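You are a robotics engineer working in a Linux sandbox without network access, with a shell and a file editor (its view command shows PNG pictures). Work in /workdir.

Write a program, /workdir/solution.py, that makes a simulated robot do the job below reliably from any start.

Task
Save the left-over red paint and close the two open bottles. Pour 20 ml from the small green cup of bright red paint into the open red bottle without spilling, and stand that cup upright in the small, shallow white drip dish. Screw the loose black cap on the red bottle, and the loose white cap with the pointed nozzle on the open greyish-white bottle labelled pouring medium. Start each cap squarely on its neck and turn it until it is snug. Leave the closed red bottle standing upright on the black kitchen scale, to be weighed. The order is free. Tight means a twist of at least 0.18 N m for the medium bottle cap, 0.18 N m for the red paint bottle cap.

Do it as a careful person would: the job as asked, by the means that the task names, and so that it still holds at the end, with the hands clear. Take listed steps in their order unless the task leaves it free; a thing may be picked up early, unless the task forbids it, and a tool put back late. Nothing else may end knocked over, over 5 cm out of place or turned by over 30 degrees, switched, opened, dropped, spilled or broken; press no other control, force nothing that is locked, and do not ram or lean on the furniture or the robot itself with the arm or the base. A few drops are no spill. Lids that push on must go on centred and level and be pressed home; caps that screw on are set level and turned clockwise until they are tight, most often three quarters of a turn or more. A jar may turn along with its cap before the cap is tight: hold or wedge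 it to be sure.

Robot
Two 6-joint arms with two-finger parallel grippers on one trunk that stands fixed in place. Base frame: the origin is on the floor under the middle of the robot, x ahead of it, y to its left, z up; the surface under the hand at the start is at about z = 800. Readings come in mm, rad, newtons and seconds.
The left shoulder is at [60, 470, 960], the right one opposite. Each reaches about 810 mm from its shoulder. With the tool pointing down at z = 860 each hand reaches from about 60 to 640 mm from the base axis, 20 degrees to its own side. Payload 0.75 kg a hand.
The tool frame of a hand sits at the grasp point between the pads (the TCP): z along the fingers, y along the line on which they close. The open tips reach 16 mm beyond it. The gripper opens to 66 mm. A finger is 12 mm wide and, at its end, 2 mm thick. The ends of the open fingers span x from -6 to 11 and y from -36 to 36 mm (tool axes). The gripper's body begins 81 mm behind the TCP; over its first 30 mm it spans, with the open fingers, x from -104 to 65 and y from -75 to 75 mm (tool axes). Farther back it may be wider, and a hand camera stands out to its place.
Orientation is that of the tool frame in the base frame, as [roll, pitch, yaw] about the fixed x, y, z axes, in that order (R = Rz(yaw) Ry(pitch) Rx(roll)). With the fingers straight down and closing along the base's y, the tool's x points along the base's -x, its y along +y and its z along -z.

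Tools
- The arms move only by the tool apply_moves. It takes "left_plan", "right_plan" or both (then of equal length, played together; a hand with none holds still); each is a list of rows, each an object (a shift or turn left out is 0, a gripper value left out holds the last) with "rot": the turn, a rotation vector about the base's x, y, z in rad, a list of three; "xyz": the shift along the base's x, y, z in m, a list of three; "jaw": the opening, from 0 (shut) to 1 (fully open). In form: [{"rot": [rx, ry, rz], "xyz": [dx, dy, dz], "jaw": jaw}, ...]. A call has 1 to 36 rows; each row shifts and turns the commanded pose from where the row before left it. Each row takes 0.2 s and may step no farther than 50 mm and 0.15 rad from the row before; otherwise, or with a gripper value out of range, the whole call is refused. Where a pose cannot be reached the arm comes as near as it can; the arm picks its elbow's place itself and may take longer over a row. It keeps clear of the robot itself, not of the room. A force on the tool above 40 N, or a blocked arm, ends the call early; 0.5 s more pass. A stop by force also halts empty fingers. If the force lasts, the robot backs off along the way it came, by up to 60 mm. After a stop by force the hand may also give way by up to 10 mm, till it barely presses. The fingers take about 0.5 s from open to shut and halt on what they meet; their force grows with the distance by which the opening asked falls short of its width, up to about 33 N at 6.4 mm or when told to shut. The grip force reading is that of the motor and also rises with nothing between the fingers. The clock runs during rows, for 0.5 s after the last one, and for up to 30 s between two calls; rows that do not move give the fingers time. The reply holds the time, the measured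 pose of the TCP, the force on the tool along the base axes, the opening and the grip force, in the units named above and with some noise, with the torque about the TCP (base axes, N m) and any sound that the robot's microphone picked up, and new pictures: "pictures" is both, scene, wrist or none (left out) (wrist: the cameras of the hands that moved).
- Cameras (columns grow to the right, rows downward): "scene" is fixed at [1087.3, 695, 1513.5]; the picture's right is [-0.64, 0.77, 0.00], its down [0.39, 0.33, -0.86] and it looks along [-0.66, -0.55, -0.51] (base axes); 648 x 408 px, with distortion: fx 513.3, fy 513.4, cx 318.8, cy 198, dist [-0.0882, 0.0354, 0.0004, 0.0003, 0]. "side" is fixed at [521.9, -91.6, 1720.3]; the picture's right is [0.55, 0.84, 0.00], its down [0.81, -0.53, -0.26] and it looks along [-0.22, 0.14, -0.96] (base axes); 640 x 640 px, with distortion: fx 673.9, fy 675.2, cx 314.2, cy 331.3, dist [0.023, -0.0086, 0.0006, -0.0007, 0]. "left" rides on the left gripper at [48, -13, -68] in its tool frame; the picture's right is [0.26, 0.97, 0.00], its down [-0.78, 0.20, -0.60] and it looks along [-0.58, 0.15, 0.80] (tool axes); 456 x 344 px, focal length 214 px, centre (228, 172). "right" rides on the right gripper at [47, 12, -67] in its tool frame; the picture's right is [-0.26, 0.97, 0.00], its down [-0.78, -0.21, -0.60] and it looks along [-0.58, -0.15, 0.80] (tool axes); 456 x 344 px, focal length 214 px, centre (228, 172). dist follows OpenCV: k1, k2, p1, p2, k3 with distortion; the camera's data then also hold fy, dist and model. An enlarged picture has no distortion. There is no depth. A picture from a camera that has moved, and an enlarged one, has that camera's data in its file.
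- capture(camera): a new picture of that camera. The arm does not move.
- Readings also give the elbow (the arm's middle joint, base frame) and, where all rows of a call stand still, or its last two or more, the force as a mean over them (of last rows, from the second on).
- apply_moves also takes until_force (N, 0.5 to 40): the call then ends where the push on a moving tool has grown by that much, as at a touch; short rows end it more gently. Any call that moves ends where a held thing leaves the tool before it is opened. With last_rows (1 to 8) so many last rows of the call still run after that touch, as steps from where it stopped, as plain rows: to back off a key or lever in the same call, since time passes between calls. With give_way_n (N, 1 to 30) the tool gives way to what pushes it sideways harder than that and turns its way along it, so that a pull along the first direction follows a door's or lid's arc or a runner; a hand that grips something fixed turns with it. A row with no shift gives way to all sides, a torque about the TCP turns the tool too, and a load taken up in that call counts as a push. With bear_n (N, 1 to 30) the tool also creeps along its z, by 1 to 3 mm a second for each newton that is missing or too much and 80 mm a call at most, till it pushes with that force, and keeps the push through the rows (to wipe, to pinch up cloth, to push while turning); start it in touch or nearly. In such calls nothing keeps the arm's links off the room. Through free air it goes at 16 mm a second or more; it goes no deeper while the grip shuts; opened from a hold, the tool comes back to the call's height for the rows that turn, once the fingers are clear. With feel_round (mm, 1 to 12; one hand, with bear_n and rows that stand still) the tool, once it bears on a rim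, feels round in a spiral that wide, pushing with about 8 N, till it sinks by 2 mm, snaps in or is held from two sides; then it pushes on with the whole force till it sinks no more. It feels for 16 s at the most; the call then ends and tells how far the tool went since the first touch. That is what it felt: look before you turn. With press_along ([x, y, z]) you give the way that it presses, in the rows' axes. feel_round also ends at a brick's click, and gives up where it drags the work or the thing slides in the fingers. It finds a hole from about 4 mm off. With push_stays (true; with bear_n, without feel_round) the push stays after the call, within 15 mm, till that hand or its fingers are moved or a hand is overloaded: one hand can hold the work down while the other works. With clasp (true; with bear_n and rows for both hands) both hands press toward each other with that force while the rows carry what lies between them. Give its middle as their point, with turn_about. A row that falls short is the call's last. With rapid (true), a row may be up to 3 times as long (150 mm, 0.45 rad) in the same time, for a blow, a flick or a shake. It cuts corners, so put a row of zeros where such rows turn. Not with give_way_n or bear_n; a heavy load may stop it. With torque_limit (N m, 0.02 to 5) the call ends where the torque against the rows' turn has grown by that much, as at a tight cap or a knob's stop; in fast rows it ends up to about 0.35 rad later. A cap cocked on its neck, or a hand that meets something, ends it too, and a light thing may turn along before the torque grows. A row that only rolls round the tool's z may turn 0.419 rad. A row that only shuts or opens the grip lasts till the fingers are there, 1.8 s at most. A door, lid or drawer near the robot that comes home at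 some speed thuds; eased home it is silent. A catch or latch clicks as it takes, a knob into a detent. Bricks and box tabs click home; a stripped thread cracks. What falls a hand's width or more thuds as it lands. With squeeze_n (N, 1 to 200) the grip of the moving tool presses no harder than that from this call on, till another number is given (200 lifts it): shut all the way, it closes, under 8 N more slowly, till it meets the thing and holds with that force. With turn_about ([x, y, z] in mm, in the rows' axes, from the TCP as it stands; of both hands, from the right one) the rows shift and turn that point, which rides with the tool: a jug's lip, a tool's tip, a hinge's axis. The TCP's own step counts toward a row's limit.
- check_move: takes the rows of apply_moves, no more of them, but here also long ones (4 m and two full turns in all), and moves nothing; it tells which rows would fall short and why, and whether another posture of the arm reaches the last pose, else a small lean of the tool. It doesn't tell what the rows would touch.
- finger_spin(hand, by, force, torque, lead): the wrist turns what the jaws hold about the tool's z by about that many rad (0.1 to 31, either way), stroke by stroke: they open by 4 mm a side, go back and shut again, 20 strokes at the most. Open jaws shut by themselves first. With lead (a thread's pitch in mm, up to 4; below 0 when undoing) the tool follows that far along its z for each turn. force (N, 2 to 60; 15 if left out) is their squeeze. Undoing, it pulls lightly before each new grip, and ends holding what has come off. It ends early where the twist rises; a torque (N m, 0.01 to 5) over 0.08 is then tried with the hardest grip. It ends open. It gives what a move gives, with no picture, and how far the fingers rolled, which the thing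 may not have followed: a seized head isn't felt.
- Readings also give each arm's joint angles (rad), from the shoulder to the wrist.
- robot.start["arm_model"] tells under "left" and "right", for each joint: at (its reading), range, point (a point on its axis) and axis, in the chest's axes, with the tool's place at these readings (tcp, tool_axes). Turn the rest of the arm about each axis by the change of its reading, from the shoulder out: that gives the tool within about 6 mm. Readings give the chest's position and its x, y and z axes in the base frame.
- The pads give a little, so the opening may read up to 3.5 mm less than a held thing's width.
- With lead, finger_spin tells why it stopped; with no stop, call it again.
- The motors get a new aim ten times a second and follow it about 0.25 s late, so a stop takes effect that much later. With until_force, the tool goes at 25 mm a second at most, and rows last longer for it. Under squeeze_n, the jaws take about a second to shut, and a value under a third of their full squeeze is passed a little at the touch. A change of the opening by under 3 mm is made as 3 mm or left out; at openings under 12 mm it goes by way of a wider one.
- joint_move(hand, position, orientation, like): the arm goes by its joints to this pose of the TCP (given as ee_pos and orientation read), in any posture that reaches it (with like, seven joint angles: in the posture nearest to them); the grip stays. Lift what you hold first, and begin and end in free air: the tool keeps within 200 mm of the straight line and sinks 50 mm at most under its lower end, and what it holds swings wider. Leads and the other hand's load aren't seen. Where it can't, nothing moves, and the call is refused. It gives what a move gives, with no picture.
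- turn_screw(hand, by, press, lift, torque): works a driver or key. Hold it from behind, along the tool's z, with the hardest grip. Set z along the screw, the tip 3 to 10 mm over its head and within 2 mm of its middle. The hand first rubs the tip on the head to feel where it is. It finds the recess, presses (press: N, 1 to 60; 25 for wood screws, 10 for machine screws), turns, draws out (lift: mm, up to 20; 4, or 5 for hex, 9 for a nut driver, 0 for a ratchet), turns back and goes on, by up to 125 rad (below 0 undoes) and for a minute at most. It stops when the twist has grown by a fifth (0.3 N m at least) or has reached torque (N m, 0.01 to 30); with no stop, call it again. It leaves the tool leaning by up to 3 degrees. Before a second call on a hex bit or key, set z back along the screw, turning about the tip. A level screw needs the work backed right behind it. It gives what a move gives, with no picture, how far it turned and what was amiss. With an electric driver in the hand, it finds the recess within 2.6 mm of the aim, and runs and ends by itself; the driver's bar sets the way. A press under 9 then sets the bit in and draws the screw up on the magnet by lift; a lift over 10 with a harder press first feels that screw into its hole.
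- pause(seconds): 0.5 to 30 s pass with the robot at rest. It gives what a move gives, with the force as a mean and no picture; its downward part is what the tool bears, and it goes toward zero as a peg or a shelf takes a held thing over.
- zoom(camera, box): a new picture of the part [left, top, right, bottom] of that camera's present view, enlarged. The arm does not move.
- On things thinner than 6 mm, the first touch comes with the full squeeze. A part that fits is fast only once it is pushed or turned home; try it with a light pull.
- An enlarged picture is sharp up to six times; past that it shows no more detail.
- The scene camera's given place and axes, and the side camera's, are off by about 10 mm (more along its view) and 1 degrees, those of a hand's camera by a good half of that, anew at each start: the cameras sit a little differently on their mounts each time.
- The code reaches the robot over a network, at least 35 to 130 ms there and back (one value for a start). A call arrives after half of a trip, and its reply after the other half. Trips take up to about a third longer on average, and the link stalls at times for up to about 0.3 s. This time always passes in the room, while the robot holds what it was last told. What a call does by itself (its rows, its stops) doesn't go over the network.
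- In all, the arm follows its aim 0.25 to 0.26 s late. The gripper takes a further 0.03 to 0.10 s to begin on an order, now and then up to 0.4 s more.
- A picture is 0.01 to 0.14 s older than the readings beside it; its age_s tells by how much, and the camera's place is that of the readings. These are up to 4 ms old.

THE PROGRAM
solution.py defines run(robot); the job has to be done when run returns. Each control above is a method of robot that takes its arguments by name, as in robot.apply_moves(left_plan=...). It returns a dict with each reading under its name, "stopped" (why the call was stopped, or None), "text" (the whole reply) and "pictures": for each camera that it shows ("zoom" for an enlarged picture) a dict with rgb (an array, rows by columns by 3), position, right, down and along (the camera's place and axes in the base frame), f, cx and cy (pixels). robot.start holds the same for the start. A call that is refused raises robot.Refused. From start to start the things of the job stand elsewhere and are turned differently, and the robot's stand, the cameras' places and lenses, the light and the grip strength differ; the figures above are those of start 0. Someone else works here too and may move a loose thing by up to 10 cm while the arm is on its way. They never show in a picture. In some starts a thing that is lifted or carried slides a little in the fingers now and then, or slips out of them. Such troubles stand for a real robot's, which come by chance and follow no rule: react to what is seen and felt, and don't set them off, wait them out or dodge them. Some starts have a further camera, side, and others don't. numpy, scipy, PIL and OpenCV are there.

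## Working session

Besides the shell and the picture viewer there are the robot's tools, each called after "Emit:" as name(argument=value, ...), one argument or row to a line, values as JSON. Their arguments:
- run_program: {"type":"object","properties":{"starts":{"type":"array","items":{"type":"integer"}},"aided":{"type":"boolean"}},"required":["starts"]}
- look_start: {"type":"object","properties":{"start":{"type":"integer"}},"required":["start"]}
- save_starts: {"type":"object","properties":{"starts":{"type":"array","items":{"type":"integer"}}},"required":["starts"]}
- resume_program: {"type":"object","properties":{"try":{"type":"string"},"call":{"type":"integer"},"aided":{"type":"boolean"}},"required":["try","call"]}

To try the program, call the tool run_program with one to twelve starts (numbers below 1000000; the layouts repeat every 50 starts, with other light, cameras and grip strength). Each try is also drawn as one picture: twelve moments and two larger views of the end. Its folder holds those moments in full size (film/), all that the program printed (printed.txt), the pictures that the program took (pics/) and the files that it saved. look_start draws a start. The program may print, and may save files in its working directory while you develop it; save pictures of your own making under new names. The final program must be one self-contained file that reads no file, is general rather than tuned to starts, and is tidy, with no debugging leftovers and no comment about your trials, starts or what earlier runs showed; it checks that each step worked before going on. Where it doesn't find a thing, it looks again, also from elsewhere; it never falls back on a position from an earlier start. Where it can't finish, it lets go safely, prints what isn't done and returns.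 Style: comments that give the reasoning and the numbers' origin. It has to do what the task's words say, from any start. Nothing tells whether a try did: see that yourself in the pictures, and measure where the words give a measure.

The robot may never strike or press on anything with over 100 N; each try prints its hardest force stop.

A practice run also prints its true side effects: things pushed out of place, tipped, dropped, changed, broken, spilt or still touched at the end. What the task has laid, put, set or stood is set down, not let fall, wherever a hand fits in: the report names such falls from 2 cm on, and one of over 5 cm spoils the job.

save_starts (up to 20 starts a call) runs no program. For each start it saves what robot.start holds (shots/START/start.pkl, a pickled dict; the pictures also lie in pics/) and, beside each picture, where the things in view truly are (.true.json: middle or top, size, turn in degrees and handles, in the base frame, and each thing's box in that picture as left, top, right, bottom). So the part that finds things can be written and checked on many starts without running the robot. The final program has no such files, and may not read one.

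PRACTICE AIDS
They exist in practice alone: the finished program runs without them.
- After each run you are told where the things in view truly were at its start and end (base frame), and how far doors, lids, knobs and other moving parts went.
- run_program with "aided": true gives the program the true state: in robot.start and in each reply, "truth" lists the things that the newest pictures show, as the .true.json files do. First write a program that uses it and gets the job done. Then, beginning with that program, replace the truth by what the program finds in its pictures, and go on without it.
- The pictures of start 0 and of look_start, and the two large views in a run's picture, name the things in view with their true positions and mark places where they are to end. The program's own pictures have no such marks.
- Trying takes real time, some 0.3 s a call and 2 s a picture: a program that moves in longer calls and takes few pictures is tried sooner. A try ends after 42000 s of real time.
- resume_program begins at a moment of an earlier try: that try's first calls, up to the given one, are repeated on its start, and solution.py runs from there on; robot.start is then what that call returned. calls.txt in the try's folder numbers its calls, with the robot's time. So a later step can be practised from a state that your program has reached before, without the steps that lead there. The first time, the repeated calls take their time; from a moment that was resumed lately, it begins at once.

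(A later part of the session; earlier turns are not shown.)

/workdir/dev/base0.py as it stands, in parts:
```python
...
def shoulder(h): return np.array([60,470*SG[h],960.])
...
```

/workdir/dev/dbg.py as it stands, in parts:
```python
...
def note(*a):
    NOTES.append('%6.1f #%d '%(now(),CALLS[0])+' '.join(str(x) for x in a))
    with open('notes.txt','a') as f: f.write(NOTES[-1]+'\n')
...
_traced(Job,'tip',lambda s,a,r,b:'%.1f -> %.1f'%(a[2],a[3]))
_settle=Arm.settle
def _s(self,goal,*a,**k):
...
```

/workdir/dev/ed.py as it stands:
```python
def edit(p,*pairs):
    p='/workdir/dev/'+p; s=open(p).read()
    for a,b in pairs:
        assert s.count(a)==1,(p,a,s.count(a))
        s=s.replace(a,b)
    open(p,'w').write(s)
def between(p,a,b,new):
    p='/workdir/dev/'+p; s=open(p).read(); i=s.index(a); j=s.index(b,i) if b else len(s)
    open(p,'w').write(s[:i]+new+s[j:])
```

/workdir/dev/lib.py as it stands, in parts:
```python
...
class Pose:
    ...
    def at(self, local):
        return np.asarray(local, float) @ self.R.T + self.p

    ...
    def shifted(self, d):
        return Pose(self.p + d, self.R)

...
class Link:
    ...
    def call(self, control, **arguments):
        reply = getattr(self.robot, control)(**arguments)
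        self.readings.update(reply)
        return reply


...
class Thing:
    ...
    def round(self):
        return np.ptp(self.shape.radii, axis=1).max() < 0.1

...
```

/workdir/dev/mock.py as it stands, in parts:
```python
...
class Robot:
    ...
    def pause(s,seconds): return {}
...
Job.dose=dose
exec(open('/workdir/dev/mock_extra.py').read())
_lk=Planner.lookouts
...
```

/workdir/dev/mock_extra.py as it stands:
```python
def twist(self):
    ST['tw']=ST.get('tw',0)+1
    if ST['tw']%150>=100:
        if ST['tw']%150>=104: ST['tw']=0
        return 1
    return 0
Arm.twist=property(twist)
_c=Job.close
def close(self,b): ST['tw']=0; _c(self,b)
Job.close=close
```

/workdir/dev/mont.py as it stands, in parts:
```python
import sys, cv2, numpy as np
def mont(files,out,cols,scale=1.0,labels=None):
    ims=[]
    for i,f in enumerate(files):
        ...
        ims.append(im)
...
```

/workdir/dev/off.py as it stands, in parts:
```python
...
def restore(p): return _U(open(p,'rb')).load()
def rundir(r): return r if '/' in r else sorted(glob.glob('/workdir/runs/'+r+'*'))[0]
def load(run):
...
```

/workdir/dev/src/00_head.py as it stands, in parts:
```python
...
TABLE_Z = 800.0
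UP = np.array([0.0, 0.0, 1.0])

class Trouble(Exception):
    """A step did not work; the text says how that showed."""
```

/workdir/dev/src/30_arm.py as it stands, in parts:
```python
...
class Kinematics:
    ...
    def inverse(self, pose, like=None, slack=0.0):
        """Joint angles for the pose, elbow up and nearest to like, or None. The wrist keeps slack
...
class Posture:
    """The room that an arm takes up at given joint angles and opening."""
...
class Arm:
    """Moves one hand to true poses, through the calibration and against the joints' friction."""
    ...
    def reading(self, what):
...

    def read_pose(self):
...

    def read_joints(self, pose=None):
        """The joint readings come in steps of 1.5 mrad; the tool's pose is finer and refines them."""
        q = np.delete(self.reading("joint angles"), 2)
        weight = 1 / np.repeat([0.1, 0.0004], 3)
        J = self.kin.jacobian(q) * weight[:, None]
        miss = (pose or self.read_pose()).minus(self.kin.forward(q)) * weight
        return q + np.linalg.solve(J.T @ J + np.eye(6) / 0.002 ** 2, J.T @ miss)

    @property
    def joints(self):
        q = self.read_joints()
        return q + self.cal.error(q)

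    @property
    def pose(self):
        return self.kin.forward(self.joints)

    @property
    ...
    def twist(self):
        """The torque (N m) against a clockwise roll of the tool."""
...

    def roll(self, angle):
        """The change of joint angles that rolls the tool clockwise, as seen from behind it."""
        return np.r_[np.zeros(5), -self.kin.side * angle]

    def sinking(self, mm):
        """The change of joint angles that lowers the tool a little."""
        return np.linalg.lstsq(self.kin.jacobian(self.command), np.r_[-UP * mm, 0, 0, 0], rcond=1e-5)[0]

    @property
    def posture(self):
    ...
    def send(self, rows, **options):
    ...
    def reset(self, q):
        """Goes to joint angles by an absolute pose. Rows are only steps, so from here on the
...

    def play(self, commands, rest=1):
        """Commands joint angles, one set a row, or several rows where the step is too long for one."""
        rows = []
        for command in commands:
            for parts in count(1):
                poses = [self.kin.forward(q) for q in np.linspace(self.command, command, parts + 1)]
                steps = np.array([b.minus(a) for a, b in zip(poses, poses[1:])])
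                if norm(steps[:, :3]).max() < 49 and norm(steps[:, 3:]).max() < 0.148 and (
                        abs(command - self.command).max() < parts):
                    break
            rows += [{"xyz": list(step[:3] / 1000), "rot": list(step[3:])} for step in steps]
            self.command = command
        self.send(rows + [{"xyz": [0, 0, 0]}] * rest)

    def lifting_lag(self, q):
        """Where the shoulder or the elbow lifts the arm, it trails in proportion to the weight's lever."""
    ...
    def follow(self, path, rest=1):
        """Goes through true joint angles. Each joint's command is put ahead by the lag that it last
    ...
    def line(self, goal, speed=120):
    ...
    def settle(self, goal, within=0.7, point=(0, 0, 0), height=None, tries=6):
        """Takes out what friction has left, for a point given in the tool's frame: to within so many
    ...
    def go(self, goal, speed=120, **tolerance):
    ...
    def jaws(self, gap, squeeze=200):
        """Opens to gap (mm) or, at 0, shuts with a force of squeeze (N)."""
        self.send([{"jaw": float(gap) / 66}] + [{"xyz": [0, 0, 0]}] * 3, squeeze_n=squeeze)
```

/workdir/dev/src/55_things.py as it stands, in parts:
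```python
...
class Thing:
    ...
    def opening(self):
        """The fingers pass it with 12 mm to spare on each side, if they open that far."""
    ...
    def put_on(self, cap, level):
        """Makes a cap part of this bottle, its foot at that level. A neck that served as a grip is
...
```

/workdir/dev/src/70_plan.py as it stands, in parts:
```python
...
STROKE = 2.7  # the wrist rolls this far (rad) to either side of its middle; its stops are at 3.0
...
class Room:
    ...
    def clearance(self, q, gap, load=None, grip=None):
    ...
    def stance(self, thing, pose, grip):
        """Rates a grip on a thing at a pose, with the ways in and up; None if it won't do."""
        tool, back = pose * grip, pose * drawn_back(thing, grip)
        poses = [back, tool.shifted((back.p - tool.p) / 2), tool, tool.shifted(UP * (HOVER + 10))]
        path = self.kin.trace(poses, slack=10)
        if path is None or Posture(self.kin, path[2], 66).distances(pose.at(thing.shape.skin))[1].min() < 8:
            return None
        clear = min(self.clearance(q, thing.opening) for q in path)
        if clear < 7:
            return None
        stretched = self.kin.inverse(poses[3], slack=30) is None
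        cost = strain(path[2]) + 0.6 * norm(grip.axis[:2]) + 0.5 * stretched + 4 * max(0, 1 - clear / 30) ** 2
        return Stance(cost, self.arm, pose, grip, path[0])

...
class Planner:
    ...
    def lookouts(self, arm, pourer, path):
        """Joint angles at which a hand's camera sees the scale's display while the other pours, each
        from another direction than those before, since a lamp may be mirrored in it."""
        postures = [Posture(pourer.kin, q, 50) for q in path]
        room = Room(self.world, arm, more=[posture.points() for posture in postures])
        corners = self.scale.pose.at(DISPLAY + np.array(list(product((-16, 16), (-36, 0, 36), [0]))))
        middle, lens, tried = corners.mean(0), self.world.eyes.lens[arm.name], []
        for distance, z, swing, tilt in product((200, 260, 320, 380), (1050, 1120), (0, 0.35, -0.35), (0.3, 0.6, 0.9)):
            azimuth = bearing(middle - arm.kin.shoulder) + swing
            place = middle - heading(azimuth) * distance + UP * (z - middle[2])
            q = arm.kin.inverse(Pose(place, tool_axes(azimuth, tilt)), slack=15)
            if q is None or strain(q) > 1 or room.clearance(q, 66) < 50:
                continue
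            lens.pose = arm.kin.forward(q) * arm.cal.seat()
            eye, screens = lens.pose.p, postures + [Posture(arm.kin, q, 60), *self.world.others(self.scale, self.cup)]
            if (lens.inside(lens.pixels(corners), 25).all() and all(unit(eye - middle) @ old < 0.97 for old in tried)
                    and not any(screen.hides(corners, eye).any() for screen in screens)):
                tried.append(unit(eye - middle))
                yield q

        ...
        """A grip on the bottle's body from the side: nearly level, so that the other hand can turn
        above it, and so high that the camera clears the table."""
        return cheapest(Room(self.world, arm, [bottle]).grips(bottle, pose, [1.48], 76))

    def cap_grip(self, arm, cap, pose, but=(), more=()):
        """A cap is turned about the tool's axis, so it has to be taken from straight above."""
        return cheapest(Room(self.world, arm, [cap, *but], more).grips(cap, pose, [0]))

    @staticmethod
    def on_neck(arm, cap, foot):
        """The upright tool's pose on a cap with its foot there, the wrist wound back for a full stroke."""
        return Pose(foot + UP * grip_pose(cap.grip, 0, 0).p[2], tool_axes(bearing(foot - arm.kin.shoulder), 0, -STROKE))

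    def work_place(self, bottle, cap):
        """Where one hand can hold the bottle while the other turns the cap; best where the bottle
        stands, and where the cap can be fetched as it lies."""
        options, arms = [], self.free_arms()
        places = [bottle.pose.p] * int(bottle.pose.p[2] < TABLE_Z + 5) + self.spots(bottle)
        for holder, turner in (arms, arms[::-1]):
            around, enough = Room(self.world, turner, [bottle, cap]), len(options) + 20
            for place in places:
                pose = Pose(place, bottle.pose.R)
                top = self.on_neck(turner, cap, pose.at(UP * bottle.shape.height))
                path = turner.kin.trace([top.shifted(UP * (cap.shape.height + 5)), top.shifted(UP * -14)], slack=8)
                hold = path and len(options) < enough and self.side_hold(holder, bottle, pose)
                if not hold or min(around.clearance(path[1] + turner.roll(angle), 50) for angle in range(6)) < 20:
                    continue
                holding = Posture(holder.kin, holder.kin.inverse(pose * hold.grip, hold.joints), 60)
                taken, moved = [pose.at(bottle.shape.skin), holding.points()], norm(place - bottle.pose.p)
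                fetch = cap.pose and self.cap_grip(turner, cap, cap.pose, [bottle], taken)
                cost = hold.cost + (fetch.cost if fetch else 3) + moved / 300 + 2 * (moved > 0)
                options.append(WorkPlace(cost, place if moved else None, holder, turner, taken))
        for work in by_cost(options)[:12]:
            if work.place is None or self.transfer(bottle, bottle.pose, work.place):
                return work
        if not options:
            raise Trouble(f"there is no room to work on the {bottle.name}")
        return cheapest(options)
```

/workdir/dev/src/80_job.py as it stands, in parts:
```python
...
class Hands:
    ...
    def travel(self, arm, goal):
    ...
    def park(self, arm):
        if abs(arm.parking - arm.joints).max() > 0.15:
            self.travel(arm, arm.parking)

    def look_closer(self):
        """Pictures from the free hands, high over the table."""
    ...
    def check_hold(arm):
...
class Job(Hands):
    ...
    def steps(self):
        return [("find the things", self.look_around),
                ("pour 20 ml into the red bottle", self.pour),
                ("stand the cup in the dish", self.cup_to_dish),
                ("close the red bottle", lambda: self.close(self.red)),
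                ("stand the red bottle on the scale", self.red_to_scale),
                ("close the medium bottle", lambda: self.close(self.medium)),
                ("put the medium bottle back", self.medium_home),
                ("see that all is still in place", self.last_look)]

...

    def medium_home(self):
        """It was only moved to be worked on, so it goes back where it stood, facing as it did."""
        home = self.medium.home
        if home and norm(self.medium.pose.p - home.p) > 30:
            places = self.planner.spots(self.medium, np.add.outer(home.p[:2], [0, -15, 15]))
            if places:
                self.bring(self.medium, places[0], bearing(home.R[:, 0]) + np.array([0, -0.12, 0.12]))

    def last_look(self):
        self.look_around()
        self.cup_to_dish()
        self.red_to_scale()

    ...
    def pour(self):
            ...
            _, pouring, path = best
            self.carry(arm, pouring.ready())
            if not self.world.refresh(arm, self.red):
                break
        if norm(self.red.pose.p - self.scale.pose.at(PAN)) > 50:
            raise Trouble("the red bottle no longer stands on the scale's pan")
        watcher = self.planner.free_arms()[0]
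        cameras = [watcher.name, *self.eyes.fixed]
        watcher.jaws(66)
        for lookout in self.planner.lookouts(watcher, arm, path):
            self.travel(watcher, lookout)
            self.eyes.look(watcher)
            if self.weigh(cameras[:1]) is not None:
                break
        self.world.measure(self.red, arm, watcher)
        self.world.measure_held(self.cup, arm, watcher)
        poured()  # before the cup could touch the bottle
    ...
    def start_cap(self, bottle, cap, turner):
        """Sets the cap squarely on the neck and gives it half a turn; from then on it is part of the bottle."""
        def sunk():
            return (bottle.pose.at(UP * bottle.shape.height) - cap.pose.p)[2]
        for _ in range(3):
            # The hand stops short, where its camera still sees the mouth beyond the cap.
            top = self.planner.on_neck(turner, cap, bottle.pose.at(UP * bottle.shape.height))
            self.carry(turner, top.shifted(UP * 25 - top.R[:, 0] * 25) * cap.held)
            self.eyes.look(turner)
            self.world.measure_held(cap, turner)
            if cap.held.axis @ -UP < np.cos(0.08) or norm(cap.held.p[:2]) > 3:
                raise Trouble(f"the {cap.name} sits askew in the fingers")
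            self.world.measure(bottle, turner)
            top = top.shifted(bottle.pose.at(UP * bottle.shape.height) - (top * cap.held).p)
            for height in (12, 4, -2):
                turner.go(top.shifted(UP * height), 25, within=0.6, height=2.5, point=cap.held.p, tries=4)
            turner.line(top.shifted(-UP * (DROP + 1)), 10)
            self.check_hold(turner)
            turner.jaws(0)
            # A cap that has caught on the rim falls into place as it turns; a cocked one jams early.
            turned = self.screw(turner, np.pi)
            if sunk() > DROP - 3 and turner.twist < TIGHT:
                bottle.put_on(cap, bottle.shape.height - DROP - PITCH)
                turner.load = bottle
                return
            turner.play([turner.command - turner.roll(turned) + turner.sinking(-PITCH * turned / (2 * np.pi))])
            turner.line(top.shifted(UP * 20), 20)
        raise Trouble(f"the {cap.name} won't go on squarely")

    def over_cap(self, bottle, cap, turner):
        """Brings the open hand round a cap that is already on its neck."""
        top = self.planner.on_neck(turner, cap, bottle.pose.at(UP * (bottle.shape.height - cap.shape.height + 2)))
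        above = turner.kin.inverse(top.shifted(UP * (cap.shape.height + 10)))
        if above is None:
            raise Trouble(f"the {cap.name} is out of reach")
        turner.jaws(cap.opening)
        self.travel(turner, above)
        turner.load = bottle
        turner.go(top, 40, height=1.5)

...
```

```bash
cd /workdir/dev; cat off.py; cat > mv2.py <<'E'
from off import *
M=restore(rundir(sys.argv[1])+'/moves.pkl'); a,b=map(int,sys.argv[2].split('-'))
for m in M:
    if a<=m['call']<=b: print(m['call'],m['arm'][0],'%2d'%m['n'],m['pose'].p.round(1),'dq',((m['q']-m['q0'])*1000).round().astype(int)[:5],'cmd-q',((m['cmd']-m['q'])*1000).round().astype(int),'lags',(m['lags']*1000).round().astype(int)[:,:3].T.ravel(),'F',np.round(m['F']).astype(int))
E
python3 mv2.py 026_start0 287-323; python3 mv2.py 026_start0 331-346
```

```text
import sys,pickle,glob,json,time; sys.path.insert(0,'/workdir/dev')
from lib import *
import lib
from mont import mont
np.set_printoptions(suppress=True,precision=2,linewidth=170)
class _U(pickle.Unpickler):
    def persistent_load(self,k): return None if k=='robot' else getattr(lib,k[6:])
def restore(p): return _U(open(p,'rb')).load()
def rundir(r): return r if '/' in r else sorted(glob.glob('/workdir/runs/'+r+'*'))[0]
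def load(run):
    V=restore(rundir(run)+'/log.pkl')
    for v in V: v.rgb=cv2.imdecode(v.rgb,1)
    return V
def bgr(v): return v.rgb[...,::-1].copy()
def draw(v,shape,pose,scale=2,col=(0,255,0),im=None,gain=1.4):
    if im is None: im=cv2.resize(np.clip(bgr(v)*gain,0,255).astype(np.uint8),None,fx=scale,fy=scale,interpolation=cv2.INTER_CUBIC)
    P,_=shape.outline(pose.inverse().at(v.pose.p))
    for u in (v.pixels(pose.at(P))+.5)*scale-.5:
        if abs(u).max()<1e4: cv2.circle(im,(int(u[0]*16),int(u[1]*16)),14,col,-1,cv2.LINE_AA,4)
    return im
def crop(im,v,c,rad,scale,size=400):
    u=(v.pixels(c)+.5)*scale; r=v.f*rad/norm(c-v.pose.p)*scale
    M=np.array([[size/2/r,0,size/2-u[0]*size/2/r],[0,size/2/r,size/2-u[1]*size/2/r]])
    return cv2.warpAffine(im,M,(size,size),flags=cv2.INTER_LINEAR)
288 r 10 [271.3  30.3 979.6] dq [ -19  108 -157   -1   46] cmd-q [ -2   0 -27   1  12  -7] lags [ 1  3 -2 -1 -8 -4] F [-14 -27 -10]
289 r  3 [272.3  29.8 980.1] dq [-2  0 -2  0  2] cmd-q [ -4   0 -25   2   9  -8] lags [ -2   3  -2   0 -12  -4] F [-14 -27 -10]
290 r  3 [273.9  31.4 980.2] dq [-1  4 -7 -3 -4] cmd-q [ -4  -4 -18   5   3  -7] lags [ -4   3  -2   0 -12  -4] F [-2 -2  3]
291 r  3 [274.1  28.2 979.4] dq [-2  1  2 -1 13] cmd-q [ -3  -4 -19   3   8   2] lags [ -4   3  -2   0 -12  -4] F [ -7 -14  -4]
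292 r  3 [272.9  29.5 979.1] dq [ 0  1  0  7 -4] cmd-q [  4  -5 -19   0   1   1] lags [ -4   3  -2   0 -12  -4] F [ -7 -15  -3]
293 r  7 [271.1  29.8 973.7] dq [  4 -17  50  -2 -41] cmd-q [  1 -45 -13  -1   5  -4] lags [ -4   4  -2   0 -12  -4] F [13 28  6]
294 r  3 [273.2  29.2 973.3] dq [-1 -1  3 -7 -4] cmd-q [ -5 -44 -16   4   6   5] lags [ -4   1   6   0 -12 -13] F [11 24  4]
295 r  3 [274.3  28.  973.4] dq [-4 -8 14  3 -9] cmd-q [ -2 -36 -29   2  14   6] lags [ -5   1   6   0 -12 -13] F [ 5 10 -3]
296 r  3 [273.1  28.7 974. ] dq [ 2 -2  1  1 -2] cmd-q [  2 -34 -31   2  12   3] lags [ -5   1   6   0 -12 -13] F [10 15  1]
297 r  3 [273.   31.1 972.9] dq [  2  15 -23   1  10] cmd-q [  2   2 -27   2  13  -7] lags [ -5   2   6   0 -12 -13] F [-4 -7  1]
298 r  7 [271.6  29.  962.8] dq [  3   0  33  -5 -17] cmd-q [ -2   2 -24   6  15  -3] lags [ -5   2   6   2 -12 -13] F [ -8 -15  -2]
299 r  3 [272.   28.8 962.7] dq [-1  2 -2  1  2] cmd-q [ -7   0 -35   5  15   2] lags [ -5   2   6   2 -12 -24] F [ -7 -12  -2]
300 r  3 [272.7  29.2 963.9] dq [-2  0 -4  4  1] cmd-q [ -7   0 -43   5  17  -4] lags [ -7   2   6   2 -20 -24] F [ -6 -11  -3]
301 r  3 [272.8  29.7 964.2] dq [ 0  1 -2  0 -1] cmd-q [ -7   0 -45   3  21  -6] lags [ -7   2   6   2 -25 -24] F [-10 -19  -8]
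302 r  8 [273.  29. 962.] dq [-1 -2 11  2 -7] cmd-q [ -5 -48  -4   1  -7  -5] lags [ -7   2   6   2 -25 -24] F [ 8 19  2]
303 r  4 [273.3  29.4 961.1] dq [-1 -2  7  3 -9] cmd-q [ -4 -46 -11  -2   2  -1] lags [ -7   2   3   2 -25  -4] F [14 31  5]
304 r  2 [273.5  29.  960.9] dq [ 0 -4  8 -2 -6] cmd-q [ -4 -42 -19   1   8  10] lags [ -7   2   3   2 -25  -4] F [13 29  4]
305 r  2 [273.   28.6 961.1] dq [ 0 -3  4  1 -1] cmd-q [ -4 -39 -22   0   8   4] lags [ -7   2   3   2 -25  -4] F [14 31  6]
306 r  2 [273.3  28.4 961.3] dq [-1 -1  2  1 -2] cmd-q [ -3 -38 -24  -1   9   9] lags [ -7   2   3   2 -25  -4] F [ 7 15  0]
307 r  2 [273.4  28.4 962.8] dq [ 0  0 -4  1  4] cmd-q [ -3 -38 -18  -2   5   7] lags [ -7   2   3   2 -25  -4] F [-1  0 -6]
308 r  2 [273.8  28.5 962.9] dq [ 0  0 -1 -1  0] cmd-q [ -3 -38 -17   0   4   4] lags [ -7   2   3   2 -25  -4] F [ 6 12 -2]
309 r  2 [273.4  28.3 962.6] dq [ 1 -1  2 -1  0] cmd-q [ -4 -38 -18   1   4   9] lags [ -7   2   3   2 -25  -4] F [ 5 12 -1]
310 r  2 [273.4  28.3 962.7] dq [-1 -2  3  2 -3] cmd-q [ -3 -36 -20  -1   6   6] lags [ -7   2   3   2 -25  -4] F [ 0  2 -4]
311 r  2 [273.3  28.2 962.6] dq [-1  0  1  2  0] cmd-q [ -2 -36 -21  -3   6   9] lags [ -7   2   3   2 -25  -4] F [11 23  5]
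312 r  2 [273.3  28.1 962.8] dq [0 0 0 1 0] cmd-q [ -2 -36 -20  -4   5   8] lags [ -7   2   3   2 -25  -4] F [ 5 12 -1]
313 r  2 [273.2  28.1 962.4] dq [ 1  0  1 -1 -1] cmd-q [ -3 -36 -21  -2   5   8] lags [ -7   2   3   2 -25  -4] F [ 3  5 -3]
314 r  2 [273.   28.  960.4] dq [ 0 -1  9  2 -7] cmd-q [ -2 -35 -29  -5  12   9] lags [ -7   2   3   2 -25  -4] F [ 6 14  0]
315 r  2 [272.6  27.9 961. ] dq [ 0  1 -4  2  5] cmd-q [ -2 -36 -24  -6   7   6] lags [ -7   2   3   2 -25  -4] F [-3 -4 -7]
316 r  2 [272.4  27.9 963. ] dq [ 0 -2 -2  0  3] cmd-q [ -3 -34 -22  -6   3  10] lags [ -7   2   3   2 -25  -4] F [ 3  8 -2]
317 r  2 [272.5  28.2 963.2] dq [ 0  0  0  0 -2] cmd-q [ -3 -33 -21  -6   5  13] lags [ -7   2   3   2 -25  -4] F [ 9 21  4]
318 r  2 [272.2  28.2 963.2] dq [0 0 0 3 0] cmd-q [ -2 -33 -21  -9   4  10] lags [ -7   2   3   2 -25  -4] F [ 1  2 -2]
319 r  2 [272.4  28.6 962.8] dq [ 0  0  1 -1 -3] cmd-q [ -3 -33 -21  -8   7  12] lags [ -7   2   3   2 -25  -4] F [10 25  6]
320 r 23 [273.   28.4 965.5] dq [ 1 -2 -6 -6  5] cmd-q [ -4 -31 -24  -2   9  -5] lags [ -7   2   3   2 -25  -4] F [ 6 14  1]
321 r 10 [271.2  29.2 989.2] dq [   4   27 -129   -1  111] cmd-q [  1   9 -49   1  23  -2] lags [ -7   2   3   2 -25  -4] F [-13 -27  -9]
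322 r  2 [270.2  28.3 992.2] dq [  2   7 -22  -3  24] cmd-q [ -1   9 -47   4  22  -3] lags [ -7   1   3   9 -25  -4] F [-13 -28 -10]
323 r  7 [254.   12.3 993.2] dq [  17 -142  249   -1 -123] cmd-q [  1 -40 -18   4   8   1] lags [ -7   1   3   9 -25  -4] F [14 28  6]
331 r 10 [274.8  28.2 978.7] dq [ -24  135 -191   -2   68] cmd-q [ -5   6 -37   6  18  -4] lags [ -7   1   8   9 -25 -18] F [-13 -27  -9]
332 r  3 [275.3  30.7 978.9] dq [  1  10 -19   0   3] cmd-q [  2  -5 -19   6   2   2] lags [ -5   1   8   6 -22 -18] F [-10 -21  -6]
333 r  3 [274.   29.2 976.5] dq [1 1 6 0 6] cmd-q [  1  -6 -24   8  21   1] lags [ -5   2   8   6 -22 -18] F [4 8 4]
334 r  3 [272.7  29.2 981.3] dq [  0  -1 -13   7  13] cmd-q [  1  -4 -36   2  18   0] lags [ -5   2   8   6 -22 -18] F [-10 -22 -10]
335 r  3 [275.3  30.9 985.4] dq [  1   0 -14 -11  -2] cmd-q [  0  -4 -22   6   2   0] lags [ -5   2   8   6 -21 -18] F [ -8 -17  -3]
336 r  7 [274.   29.6 971.5] dq [  0 -24  90   5 -68] cmd-q [  0 -37 -28   3  14   0] lags [ -5   2   8   6 -21 -18] F [16 31  7]
337 r  3 [274.   29.1 971.9] dq [ 0  0 -1 -1  3] cmd-q [  0 -37 -27   6  18  -1] lags [ -5   2  13   6 -21 -25] F [ 4  8 -4]
338 r  7 [273.2  29.4 967.6] dq [ 1  6  4  2 -3] cmd-q [ -2   2 -13   3   4  -2] lags [ -5   2  13   6 -21 -25] F [ 3  9 12]
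339 r  3 [273.4  29.4 967.5] dq [-1  0  0  2 -1] cmd-q [ -6   2 -13   2   4   1] lags [ -5   2  13   2 -21 -13] F [ 0  6 11]
340 r  3 [273.5  29.3 967.5] dq [0 0 0 0 0] cmd-q [ -6   2 -13   5   4   4] lags [ -6   2  13   2 -21 -13] F [ 0  5 10]
341 r  3 [273.6  29.3 967.5] dq [-1 -4  8  1 -7] cmd-q [ -6   6 -21   2  12   7] lags [ -6   2  13   2 -21 -13] F [-2  0  7]
342 r 10 [273.9  28.7 967.8] dq [ -1 -21  36   0 -31] cmd-q [ -4 -19 -12  -1   2   0] lags [ -6   2  13   2 -21 -13] F [11 24 13]
343 r  4 [274.   28.6 967.8] dq [ 0 -1  1  0 -1] cmd-q [ -4 -18 -13  -1   2   0] lags [ -6   2  25   2 -21 -12] F [10 23 10]
344 r  2 [274.5  27.5 968. ] dq [-1 -5  9 -2 -5] cmd-q [ -3 -13 -21   1   6  10] lags [ -6   2  25   2 -21 -12] F [ 6 14  8]
345 r  2 [275.   27.1 967.7] dq [-1  0  0 -1  1] cmd-q [ -2 -13 -21   2   5   4] lags [ -6   2  25   2 -21 -12] F [-1  0  1]
346 r  2 [274.7  27.3 967.7] dq [ 0  0  1  1 -1] cmd-q [ -2 -13 -22   0   6  15] lags [ -6   2  25   2 -21 -12] F [3 8 7]
```

```bash
cd /workdir; sed -n '340,344p' runs/026_start0/calls.txt | cut -c1-200; cat > solution.py <<'E'
import numpy as np
from scipy.spatial.transform import Rotation
def show(tag,r):
    print(tag,r['time_s'],r['right_ee_pos'],r['right_orientation'],r['right_joint angles'],'F',r['right_wrist_force'],'T',r['right_wrist_torque'],r['stopped'],'L',r['left_ee_pos'])
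def run(robot):
    show('start',robot.start)
    r=robot.apply_moves(right_plan=[{'xyz':[0,0,0]}]*3,bear_n=6,feel_round=4)
    print(r['text'][:900]); show('feel',r)
    show('pause',robot.pause(seconds=1))
    r=robot.apply_moves(right_plan=[{'jaw':0}]+[{'xyz':[0,0,0]}]*3,squeeze_n=200); show('jaw',r)
    for k in range(7):
        ax=Rotation.from_euler('xyz',r['right_orientation']).as_matrix()[:,2]
        r=robot.apply_moves(right_plan=[{'rot':list(ax*0.08)}]*9,bear_n=5,torque_limit=0.3); show('turn',r)
        if r['stopped']: print(r['text'][:600]); break
    show('pause',robot.pause(seconds=1))
    r=robot.apply_moves(right_plan=[{'jaw':1}]+[{'xyz':[0,0,0]}]*3,squeeze_n=200); show('jaw',r)
    r=robot.apply_moves(right_plan=[{'xyz':[0,0,0.01]}]*4); show('up',r)
E
```

```text
340 496.7 s apply_moves
341 497.9 s apply_moves
342 500.5 s apply_moves
343 501.9 s apply_moves
344 503.1 s apply_moves
```

Emit:
resume_program(
  try="026_start0",
  call=341,
)

```text
start 0: the program ran to its end; ended at 531 s after 13 calls; force stops 0; side effects: bottle red is still touched; picture: runs/027_start0/film.png
truly, at the start (base frame, mm): red paint cup middle [486.0, 87.0, 827.0], turned -118.0 degrees; red paint bottle middle [259.0, -27.0, 874.0], turned -72.0 degrees; shallow drip dish middle [571.0, 161.0, 806.0], turned 22.0 degrees; pouring medium bottle middle [490.0, -57.0, 880.0], turned 80.0 degrees; kitchen scale pan top [398.0, 250.0, 818.0], turned -90.0 degrees; kitchen scale tare button middle [294.0, 195.0, 819.0], slid to -0.0 (shut 0.0, open 2.0); red paint bottle cap middle [360.0, -140.0, 808.0], turned -90.0 degrees; kitchen scale middle [380.0, 250.0, 809.0], turned -90.0 degrees; medium bottle cap middle [370.0, -250.0, 823.0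], turned -90.0 degrees
truly, at the end (base frame, mm): red paint cup middle [572.0, 158.0, 831.0], turned -83.0 degrees; red paint bottle middle [270.0, 30.0, 875.0], turned -69.0 degrees; shallow drip dish middle [572.0, 160.0, 806.0], turned 21.0 degrees; pouring medium bottle middle [490.0, -57.0, 880.0], turned 80.0 degrees; kitchen scale pan top [398.0, 250.0, 818.0], turned -90.0 degrees; red paint bottle cap middle [270.0, 30.0, 944.0], turned 155.0 degrees; kitchen scale tare button middle [294.0, 195.0, 819.0], slid to -0.0 (shut 0.0, open 2.0); kitchen scale middle [380.0, 250.0, 809.0], turned -90.0 degrees; medium bottle cap middle [370.0, -250.0, 823.0], turned -90.0 degrees; airbrush middle [610.0, -141.0, 806.0], turned 82.0 degrees; airbrush trigger middle [643.0, -135.0, 807.0], slid to -0.0 (shut 0.0, open 4.0)
truly, parts that move: kitchen scale tare button slides from 0 (shut) to 2 (open) mm: -0 at the start, -0 to -0 on the way, -0 at the end; turntable turns from 0 (shut) to 360 (open) degrees: -0 at the start, -0 to -0 on the way, -0 at the end; airbrush trigger slides from 0 (shut) to 4 (open) mm: -0 at the start, -0 to -0 on the way, -0 at the end
F [2.0, 4.0, 2.3] T [-0.19, 0.26, 0.01] None L [266.1, 41.5, 883.0]
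turn 511.3 [272.7, 19.8, 963.1] [-3.135, 0.082, 0.078] [1.133, 0.71, 0.0, 0.815, 0.075, 1.649, -2.084] F [10.1, 19.8, 15.5] T [-0.46, 0.38, 0.1] None L [266.5, 41.8, 883.1]
turn 513.6 [272.3, 18.8, 962.4] [3.095, 0.056, -0.641] [1.138, 0.705, 0.0, 0.826, 0.063, 1.644, -1.363] F [-2.2, -6.6, 4.7] T [-0.06, 0.3, 0.09] None L [266.7, 42.1, 883.3]
turn 516.1 [271.7, 18.8, 961.1] [3.078, 0.007, -1.36] [1.141, 0.702, 0.0, 0.836, 0.054, 1.637, -0.639] F [7.6, 13.4, 21.9] T [-0.86, 0.58, 0.13] None L [267.0, 42.3, 883.2]
turn 518.7 [270.9, 19.4, 960.7] [3.091, -0.04, -2.075] [1.143, 0.707, 0.0, 0.827, 0.054, 1.644, 0.08] F [-4.8, -10.4, 7.5] T [-0.12, 0.39, 0.07] None L [267.1, 42.4, 883.3]
turn 521.1 [271.1, 20.5, 960.1] [3.131, -0.052, -2.794] [1.147, 0.705, 0.0, 0.834, 0.045, 1.632, 0.803] F [3.2, 7.2, 17.2] T [-0.59, 0.18, 0.14] None L [267.6, 42.5, 883.1]
turn 523.5 [270.8, 20.4, 959.2] [-3.114, -0.046, 2.775] [1.148, 0.707, 0.0, 0.834, 0.045, 1.632, 1.517] F [6.1, 13.8, 17.5] T [-0.9, 0.21, 0.14] None L [267.4, 42.3, 883.0]
turn 526.0 [270.7, 20.7, 958.4] [-3.1, -0.031, 2.326] [1.148, 0.703, 0.0, 0.843, 0.045, 1.623, 1.963] F [4.7, 10.0, 4.5] T [-0.35, 0.29, 0.03] stopped in row 7 (right hand): the torque grew by the amount asked; the commanded pose is now the measured one L [267.2, 42.1, 883.1]
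time_s: 526.0
left_ee_pos: [267.2, 42.1, 883.1]
left_orientation: [2.735, 1.469, 1.604]
left_wrist_force: [-1.9, -0.6, -2.3]
left_wrist_torque: [-0.26, -0.19, 0.1]
left_finger_gap: 51.1
left_finger_force: 24.6
left_joint angles: [1.114, 0.515, 0.0, 2.367, -0.016, -1.216, -0.037]
left_elbow: [148.0, 291.0, 1192.2]
right_ee_pos: [270.7, 20.7, 958.4]
right_orientation: [-3.1, -0.031, 2.326]
right_wrist_force: [4.7, 10.0, 4.5]
right_wrist_torque: [-0.35, 0.29, 0.03]
right_finger_gap: 33.8
right_finger_force: 31.4
right_joint angles: [1.148, 0.703, 0.0, 0.843, 0.045, 1.623, 1.963]
right_elbow: [158
pause 527.6 [270.6, 20.6, 958.4] [-3.1, -0.031, 2.326] [1.148, 0.703, 0.0, 0.843, 0.045, 1.623, 1.963] F [4.2, 8.4, 4.4] T [-0.26, 0.27, 0.03] None L [267.2, 42.1, 883.1]
jaw 529.2 [270.7, 20.6, 958.4] [-3.099, -0.03, 2.326] [1.148, 0.703, 0.0, 0.843, 0.044, 1.623, 1.963] F [1.3, 2.4, 0.8] T [-0.04, 0.12, 0.05] None L [267.3, 42.2, 883.0]
up 530.7 [270.3, 19.6, 1003.8] [-3.112, -0.035, 2.328] [1.148, 0.709, 0.0, 0.679, 0.044, 1.768, 1.97] F [-12.1, -28.5, -9.5] T [0.43, -0.16, 0.07] None L [267.3, 42.2, 883.0]
```

```bash
cd /workdir; ls runs | tail -3; head -c 3000 runs/027_start0/printed.txt
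```

```text
025_start2
026_start0
027_start0
start 497.9 [273.2, 19.3, 973.6] [-3.061, 0.063, 0.81] [1.124, 0.712, 0.0, 0.778, 0.096, 1.684, -2.817] F [-0.6, -0.1, 7.9] T [0.22, -0.14, -0.02] None L [266.0, 41.5, 883.0]
time_s: 505.8
left_ee_pos: [266.0, 41.5, 883.0]
left_orientation: [2.777, 1.473, 1.648]
left_wrist_force: [-1.2, 0.2, -2.6]
left_mean force: [0.07, 0.21, 3.89]
left_wrist_torque: [-0.17, -0.15, 0.11]
left_finger_gap: 51.1
left_finger_force: 25.0
left_joint angles: [1.119, 0.517, 0.0, 2.367, -0.01, -1.22, -0.033]
left_elbow: [146.9, 289.9, 1191.8]
right_ee_pos: [272.3, 20.0, 963.9]
right_orientation: [-3.067, 0.068, 0.796]
right_wrist_force: [3.0, 5.3, 2.9]
right_mean force: [1.68, 4.31, 12.16]
right_wrist_torque: [-0.22, 0.23, 0.03]
right_finger_gap: 33.8
right_finger_force: 31.5
right_joint angles: [1.127, 0.717, 0.0, 0.801, 0.093, 1.662, -2.801]
right_elbow: [164.0, -251.0, 1147.1]
right joints allow a turn about the tool's z of: [5.76, -0.175]
the right tool went since the first touch: [-0.7, 0.7, -9.7]
chest position: [-0.1, -0.1, 959.9]
chest axes: [[1.0, 0.0, 0.0], [0.0, 1.0, 0.0],
feel 505.8 [272.3, 20.0, 963.9] [-3.067, 0.068, 0.796] [1.127, 0.717, 0.0, 0.801, 0.093, 1.662, -2.801] F [3.0, 5.3, 2.9] T [-0.22, 0.23, 0.03] stopped in row 3 (right hand): it sank and bears again, or is held from two sides; the commanded pose is now the measured one L [266.0, 41.5, 883.0]
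pause 507.4 [272.3, 20.0, 963.9] [-3.068, 0.068, 0.796] [1.127, 0.717, 0.0, 0.801, 0.093, 1.662, -2.801] F [2.3, 5.8, 2.9] T [-0.2, 0.24, 0.02] None L [266.1, 41.5, 883.0]
jaw 508.8 [272.3, 20.0, 963.9] [-3.068, 0.068, 0.796] [1.127, 0.717, 0.0, 0.801, 0.093, 1.662, -2.801] F [2.0, 4.0, 2.3] T [-0.19, 0.26, 0.01] None L [266.1, 41.5, 883.0]
turn 511.3 [272.7, 19.8, 963.1] [-3.135, 0.082, 0.078] [1.133, 0.71, 0.0, 0.815, 0.075, 1.649, -2.084] F [10.1, 19.8, 15.5] T [-0.46, 0.38, 0.1] None L [266.5, 41.8, 883.1]
turn 513.6 [272.3, 18.8, 962.4] [3.095, 0.056, -0.641] [1.138, 0.705, 0.0, 0.826, 0.063, 1.644, -1.363] F [-2.2, -6.6, 4.7] T [-0.06, 0.3, 0.09] None L [266.7, 42.1, 883.3]
turn 516.1 [271.7, 18.8, 961.1] [3.078, 0.007, -1.36] [1.141, 0.702, 0.0, 0.836, 0.054, 1.637, -0.639] F [7.6, 13.4, 21.9] T [-0.86, 0.58, 0.13] None L [267.0, 42.3, 883.2]
turn 518.7 [270.9, 19.4, 960.7] [3.091, -0.04, -2.075] [1.143, 0.707, 0.0, 0.827, 0.054, 1.644, 0.08] F [-4.8, -10.4, 7.5] T [-0.12, 0.39, 0.07] None L [267.1, 42.4, 883.3]
turn 521.1 [271.1, 20.5, 960.1] [3.131, -0.052, -2.794] [1.147, 0.705, 0.0, 0.834, 0.045, 1.632, 0.803] F [3.2, 7.2, 17.2] T [-0.59, 0.18, 0.14] None L [267.6, 42.5, 883.1]
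turn 523.5 [270.8, 20.4, 959.2] [-3.114, -0.046, 2.775] [1.148, 0.707, 0.0, 0.834, 0.045, 1.632, 1.517] F [6.1, 13.8, 17.5] T [-0.9, 0.21, 0.14] None L [267.4, 42.3, 883.0]
turn 526.0 [270.7, 20.7, 958.4] [-3.1, -0.031, 2.326] [1.148, 0.703, 0.0, 0.843, 0.045, 1.623, 1.963] F [4.7, 10.0, 4.5] T [-0.35, 0.29, 0.03] stopped in row 7 (right hand): the torque grew by the amount asked; the commanded pose is now the measured 
```

```bash
cd /workdir/dev; cat ed.py; grep -n "opening\|\.home\|sinking\|twist\b" src/*.py | cut -c1-170
```

```text
def edit(p,*pairs):
    p='/workdir/dev/'+p; s=open(p).read()
    for a,b in pairs:
        assert s.count(a)==1,(p,a,s.count(a))
        s=s.replace(a,b)
    open(p,'w').write(s)
def between(p,a,b,new):
    p='/workdir/dev/'+p; s=open(p).read(); i=s.index(a); j=s.index(b,i) if b else len(s)
    open(p,'w').write(s[:i]+new+s[j:])
src/30_arm.py:85:    """The room that an arm takes up at given joint angles and opening."""
src/30_arm.py:230:    def twist(self):
src/30_arm.py:238:    def sinking(self, mm):
src/55_things.py:33:        self.rest, self.home = None, None  # its pose when standing, and where the robot first took it from
src/55_things.py:34:        # The arm that holds it, its pose in that tool's frame and the opening with which it was gripped.
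src/55_things.py:50:    def opening(self):
src/60_find.py:201:        twist = 0 if thing.round else 1
src/60_find.py:202:        near = [1.2, 1.2, 1.2, 0.025, 0.025, 0.025 * twist]
src/60_find.py:204:        far = fit_outline(thing.shape, guess, views, [4, 4, 6, 0.12, 0.12, 0.1 * twist], hidden)[0]
src/70_plan.py:77:        clear = min(self.clearance(q, thing.opening) for q in path)
src/70_plan.py:126:            return min(self.clearance(q, thing.opening - 12, thing, grip) for q in path)
src/80_job.py:58:            arm.jaws(thing.opening)
src/80_job.py:67:            arm.load, thing.home = thing, thing.home or thing.pose
src/80_job.py:138:        arm.jaws(thing.opening)
src/80_job.py:184:# A reading of this much twist (N m) is well over the 0.18 asked, with the wrist's friction of up to 0.1 taken off.
src/80_job.py:220:        home = self.medium.home
src/80_job.py:363:            if sunk() > DROP - 3 and turner.twist < TIGHT:
src/80_job.py:367:            turner.play([turner.command - turner.roll(turned) + turner.sinking(-PITCH * turned / (2 * np.pi))])
src/80_job.py:377:        turner.jaws(cap.opening)
src/80_job.py:384:        """Turns clockwise and follows the thread down, by up to that angle or till the twist says
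src/80_job.py:385:        tight; returns the angle turned. The twist rises by some 0.7 N m a radian once the cap seats."""
src/80_job.py:387:        while turned < angle and turner.twist < TIGHT:
src/80_job.py:388:            step = 0.2 if turner.twist < 0.16 else 0.06
src/80_job.py:389:            turner.play([turner.command + turner.roll(step) + turner.sinking(PITCH * step / (2 * np.pi))], rest=0)
src/80_job.py:399:            if turner.twist >= TIGHT:
```

```bash
cd /workdir/dev; cat > e11.py <<'E'
from ed import *
between('src/30_arm.py','    @property\n    def twist(self):','    def roll(self, angle):','')
between('src/30_arm.py','    def sinking(self, mm):','    @property\n    def posture','')
edit('src/30_arm.py',
('''    def play(self, commands, rest=1):''','''    def bear(self, newtons, angle=0.0, **options):
        """Pushes down with a force while the tool rolls clockwise by an angle; returns why the robot
        ended that early, or None. The robot shifts its command for this, so that is only known
        roughly until the next reset."""
        rows = max(12, int(abs(angle) / 0.1) + 1)
        plan = [{"rot": list(self.read_pose().axis * angle / rows)}] * rows
        reply = self.link.call("apply_moves", **{f"{self.name}_plan": plan}, bear_n=newtons,
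                               press_along=list(-UP), **options)
        q = self.read_joints()
        self.command = q + self.lags.mean(0) + self.lifting_lag(q) / 2
        return reply["stopped"]

    def play(self, commands, rest=1):'''),
('''        return np.r_[np.zeros(5), -self.kin.side * angle]
''','''        return np.r_[np.zeros(5), -self.kin.side * angle]

    @property
    def rolled(self):
        """How far clockwise the wrist is from the middle of its range."""
        return self.joints @ self.roll(1)
'''),
('self.send([{"jaw": float(gap) / 66}]','self.send([{"jaw": float(gap) / OPEN}]'),
)
edit('src/00_head.py',('UP = np.array','OPEN = 66.0  # the fingers\' widest opening (mm)\nUP = np.array'))
between('src/55_things.py','    @property\n    def opening(self):','    @property\n    def round','')
edit('src/55_things.py',('self.rest, self.home = None, None  # its pose when standing, and where the robot first took it from','self.rest = None  # its pose when standing'))
edit('src/70_plan.py',('self.clearance(q, thing.opening) for','self.clearance(q, OPEN) for'),
('self.clearance(q, thing.opening - 12, thing, grip)','self.clearance(q, OPEN - 12, thing, grip)'),
('Posture(self.kin, path[2], 66)','Posture(self.kin, path[2], OPEN)'),
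('room.clearance(q, 66) < 50','room.clearance(q, OPEN) < 50'))
edit('src/80_job.py',
('''            self.travel(arm, arm.parking)
''','''            self.travel(arm, arm.parking)
            arm.reset(arm.parking)
'''),
('            arm.jaws(thing.opening)\n            self.travel','            arm.jaws(OPEN)\n            self.travel'),
('arm.load, thing.home = thing, thing.home or thing.pose','arm.load = thing'),
('        arm.jaws(thing.opening)\n        arm.load = None','        arm.jaws(OPEN)\n        arm.load = None'),
('watcher.jaws(66)','watcher.jaws(OPEN)'),
('turner.jaws(cap.opening)','turner.jaws(OPEN)'),
('''                ("put the medium bottle back", self.medium_home),\n''',''),
('''# A reading of this much twist (N m) is well over the 0.18 asked, with the wrist's friction of up to 0.1 taken off.
TIGHT = 0.36
# A cap drops this far (mm) over its neck to the thread, and about one turn of it lower is tight.
DROP, PITCH = 9.4, 4.0
''','''TIGHT = 0.3  # N m: the 0.18 asked, and a margin for the running friction that the stop counts in
# A cap drops this far (mm) over its neck to the thread, and goes down by so much more till it is tight.
DROP, THREAD = 9.4, 4.0
'''))
between('src/80_job.py','    def medium_home(self):','    def last_look','')
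between('src/80_job.py','            for height in (12, 4, -2):','    def over_cap','''            for height in (12, 4):
                turner.go(top.shifted(UP * height), 25, within=0.8, height=2.5, point=cap.held.p, tries=3)
            turner.line(top.shifted(-UP * 3), 10)
            self.check_hold(turner)
            turner.jaws(0)
            turner.bear(6)
            if sunk() < DROP - 4:  # with under a millimetre of play, it often catches on the rim
                turner.bear(6, feel_round=4)
            if sunk() > DROP - 4:
                # A cap that is on straight runs freely for well over half a turn; a cocked one jams.
                start = turner.rolled
                if not self.screw(turner, 2.5):
                    bottle.put_on(cap, bottle.shape.height - DROP - THREAD)
                    turner.load = bottle
                    return
                turner.bear(2, start - turner.rolled - 0.1)
            turner.line(top.shifted(UP * 20), 20)
        raise Trouble(f"the {cap.name} won't go on squarely")

''')
between('src/80_job.py','    @staticmethod\n    def screw','def run(robot)','''    @staticmethod
    def screw(turner, angle):
        """Turns a cap clockwise under a light push, which follows the thread down; says whether its
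        twist reached TIGHT."""
        stopped = turner.bear(5, angle, torque_limit=TIGHT)
        if stopped and "torque grew" not in stopped:
            raise Trouble(f"the {turner.name} arm was {stopped}")
        return bool(stopped)

    def tighten(self, bottle, cap, turner):
        """Each new grip begins without twist, so the twist that has grown at the stop is all of it."""
        for _ in range(5):
            turner.jaws(0)
            if abs(turner.gap - 2 * cap.shape.radius) > 4:
                raise Trouble(f"the fingers don't hold the {cap.name}")
            if self.screw(turner, min(3.5, STROKE - turner.rolled)):
                return
            turner.jaws(2 * cap.shape.radius + 14)
            turner.play([turner.command - turner.roll(STROKE + turner.rolled)])
            # The fingertips must stay above the cap's edge, or they would grip the bottle's shoulder.
            foot = bottle.pose.at(UP * (bottle.shape.height - cap.shape.height + 1))
            turner.settle(self.planner.on_neck(turner, cap, foot), within=2.5)
        raise Trouble(f"the {cap.name} turns and turns without getting tight")


''')
edit('dbg.py',("_settle=Arm.settle","""_bear=Arm.bear
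def _b(self,*a,**k):
    p0=self.pose.p; r0=self.rolled; r=_bear(self,*a,**k)
    note('  bear',self.name,np.round(a,2),k,'moved',(self.pose.p-p0).round(1),'z %.1f rolled %.2f'%(self.pose.p[2],self.rolled-r0),'T',self.reading('wrist_torque'),r and r[24:70]); return r
Arm.bear=_b
_settle=Arm.settle"""))
open('mock_extra.py','w').write('''def bear(self,n,angle=0,**k):
    if not angle:
        if self.load.carrier is self:
            b=[a.load for a in ST['job'].arms.values() if a is not self][0]
            self.follow([self.kin.inverse(self.pose.shifted(UP*(b.pose.p[2]+b.shape.height-9.4-self.load.pose.p[2])),self.joints)]); ST['tw']=0
        return None
    self.follow([self.joints+self.roll(angle)]); ST['tw']+=angle
    return 'torque grew' if ST['tw']>6 else None
Arm.bear=bear
''')
E
python3 e11.py; cd ..; dev/build.sh dev/dbg.py; grep -n "66" dev/src/*.py | cut -c1-150
```

```text
dev/src/00_head.py:12:OPEN = 66.0  # the fingers' widest opening (mm)
dev/src/30_arm.py:89:    BOXES = np.array([[(-21, -76, -99), (21, 76, -73)], [(15, -28, -96), (66, 28, -69)],
dev/src/65_scale.py:15:    4930196 0029500 0288300 0001495 6833883 0000197 5930295 0059200 4930296 0266396
dev/src/65_scale.py:17:    0785881 2459743 5976663 3985794 0000780 3975793 1884792 0197000 3973694 1985881
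dev/src/65_scale.py:18:    0168720 3766674 4777774 0378740 0000560 0378730 0268730 0174000 0378740 0378620"""
```

Emit:
run_program(
  starts=[0,7],
  aided=true,
)

```text
start 0: the program ran to its end; ended at 719 s after 458 calls; force stops 0; side effects: none; picture: runs/028_start0/film.png
truly, at the start (base frame, mm): red paint cup middle [486.0, 87.0, 827.0], turned -118.0 degrees; red paint bottle middle [259.0, -27.0, 874.0], turned -72.0 degrees; shallow drip dish middle [571.0, 161.0, 806.0], turned 22.0 degrees; pouring medium bottle middle [490.0, -57.0, 880.0], turned 80.0 degrees; kitchen scale pan top [398.0, 250.0, 818.0], turned -90.0 degrees; kitchen scale tare button middle [294.0, 195.0, 819.0], slid to -0.0 (shut 0.0, open 2.0); red paint bottle cap middle [360.0, -140.0, 808.0], turned -90.0 degrees; kitchen scale middle [380.0, 250.0, 809.0], turned -90.0 degrees; medium bottle cap middle [370.0, -250.0, 823.0], turned -90.0 degrees
truly, at the end (base frame, mm): red paint cup middle [571.0, 160.0, 831.0], turned -101.0 degrees; red paint bottle middle [399.0, 248.0, 892.0], turned -28.0 degrees; shallow drip dish middle [571.0, 161.0, 806.0], turned 22.0 degrees; pouring medium bottle middle [430.0, -111.0, 880.0], turned 76.0 degrees; kitchen scale pan top [398.0, 250.0, 818.0], turned -90.0 degrees; red paint bottle cap middle [399.0, 248.0, 962.0], turned -163.0 degrees; turntable middle [400.0, 680.0, 866.0], turned to -0.0 degrees (shut 0.0, open 360.0); small empty cup middle [300.0, -660.0, 827.0], turned -90.0 degrees; turntable base middle [400.0, 680.0, 826.0], turned -90.0 degrees; kitchen scale middle [380.0, 250.0, 809.0], turned -90.0 degrees; kitchen scale tare button middle [294.0, 195.0, 819.0], slid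 to -0.0 (shut 0.0, open 2.0); medium bottle cap middle [430.0, -111.0, 972.0], turned 161.0 degrees; empty pouring cup middle [620.0, 470.0, 842.0], turned -90.0 degrees
truly, parts that move: kitchen scale tare button slides from 0 (shut) to 2 (open) mm: -0 at the start, -0 to -0 on the way, -0 at the end; turntable turns from 0 (shut) to 360 (open) degrees: -0 at the start, -0 to -0 on the way, -0 at the end; airbrush trigger slides from 0 (shut) to 4 (open) mm: -0 at the start, -0 to -0 on the way, -0 at the end
20.5 ml poured
time 717.6 calls 458 pics 183 cpu 121

start 7: the program ran to its end; ended at 895 s after 600 calls; force stops 0; side effects: none; picture: runs/028_start7/film.png
truly, at the start (base frame, mm): red paint cup middle [386.0, 43.0, 827.0], turned 136.0 degrees; red paint bottle middle [299.0, -89.0, 874.0], turned 177.0 degrees; shallow drip dish middle [569.0, -15.0, 806.0], turned -64.0 degrees; pouring medium bottle middle [464.0, -125.0, 880.0], turned -135.0 degrees; kitchen scale pan top [398.0, 200.0, 818.0], turned -90.0 degrees; turntable middle [400.0, 630.0, 866.0], turned to -0.0 degrees (shut 0.0, open 360.0); red paint bottle cap middle [360.0, -190.0, 808.0], turned -90.0 degrees; medium bottle cap middle [370.0, -300.0, 823.0], turned -90.0 degrees; kitchen scale middle [380.0, 200.0, 809.0], turned -90.0 degrees
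truly, at the end (base frame, mm): red paint cup middle [571.0, -17.0, 831.0], turned -59.0 degrees; red paint bottle middle [399.0, 199.0, 892.0], turned -174.0 degrees; shallow drip dish middle [569.0, -15.0, 806.0], turned -64.0 degrees; pouring medium bottle middle [467.0, -138.0, 880.0], turned -134.0 degrees; turntable middle [400.0, 630.0, 866.0], turned to -0.0 degrees (shut 0.0, open 360.0); red paint bottle cap middle [399.0, 199.0, 962.0], turned -118.0 degrees; small empty cup middle [300.0, -710.0, 827.0], turned -90.0 degrees; medium bottle cap middle [467.0, -138.0, 972.0], turned 165.0 degrees; kitchen scale middle [380.0, 200.0, 809.0], turned -90.0 degrees; empty pouring cup middle [620.0, 420.0, 842.0], turned -90.0 degrees; kitchen scale tare button middle [294.0, 145.0, 819.0], slid to -0.0 (shut 0.0, open 2.0)
truly, parts that move: turntable turns from 0 (shut) to 360 (open) degrees: -0 at the start, -0 to -0 on the way, -0 at the end; kitchen scale tare button slides from 0 (shut) to 2 (open) mm: -0 at the start, -0 to -0 on the way, -0 at the end; airbrush trigger slides from 0 (shut) to 4 (open) mm: -0 at the start, -0 to -0 on the way, -0 at the end
Trying to pour 20 ml into the red bottle: the arm can't tilt the cup so far
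20.5 ml poured
time 893.3 calls 600 pics 250 cpu 131
```

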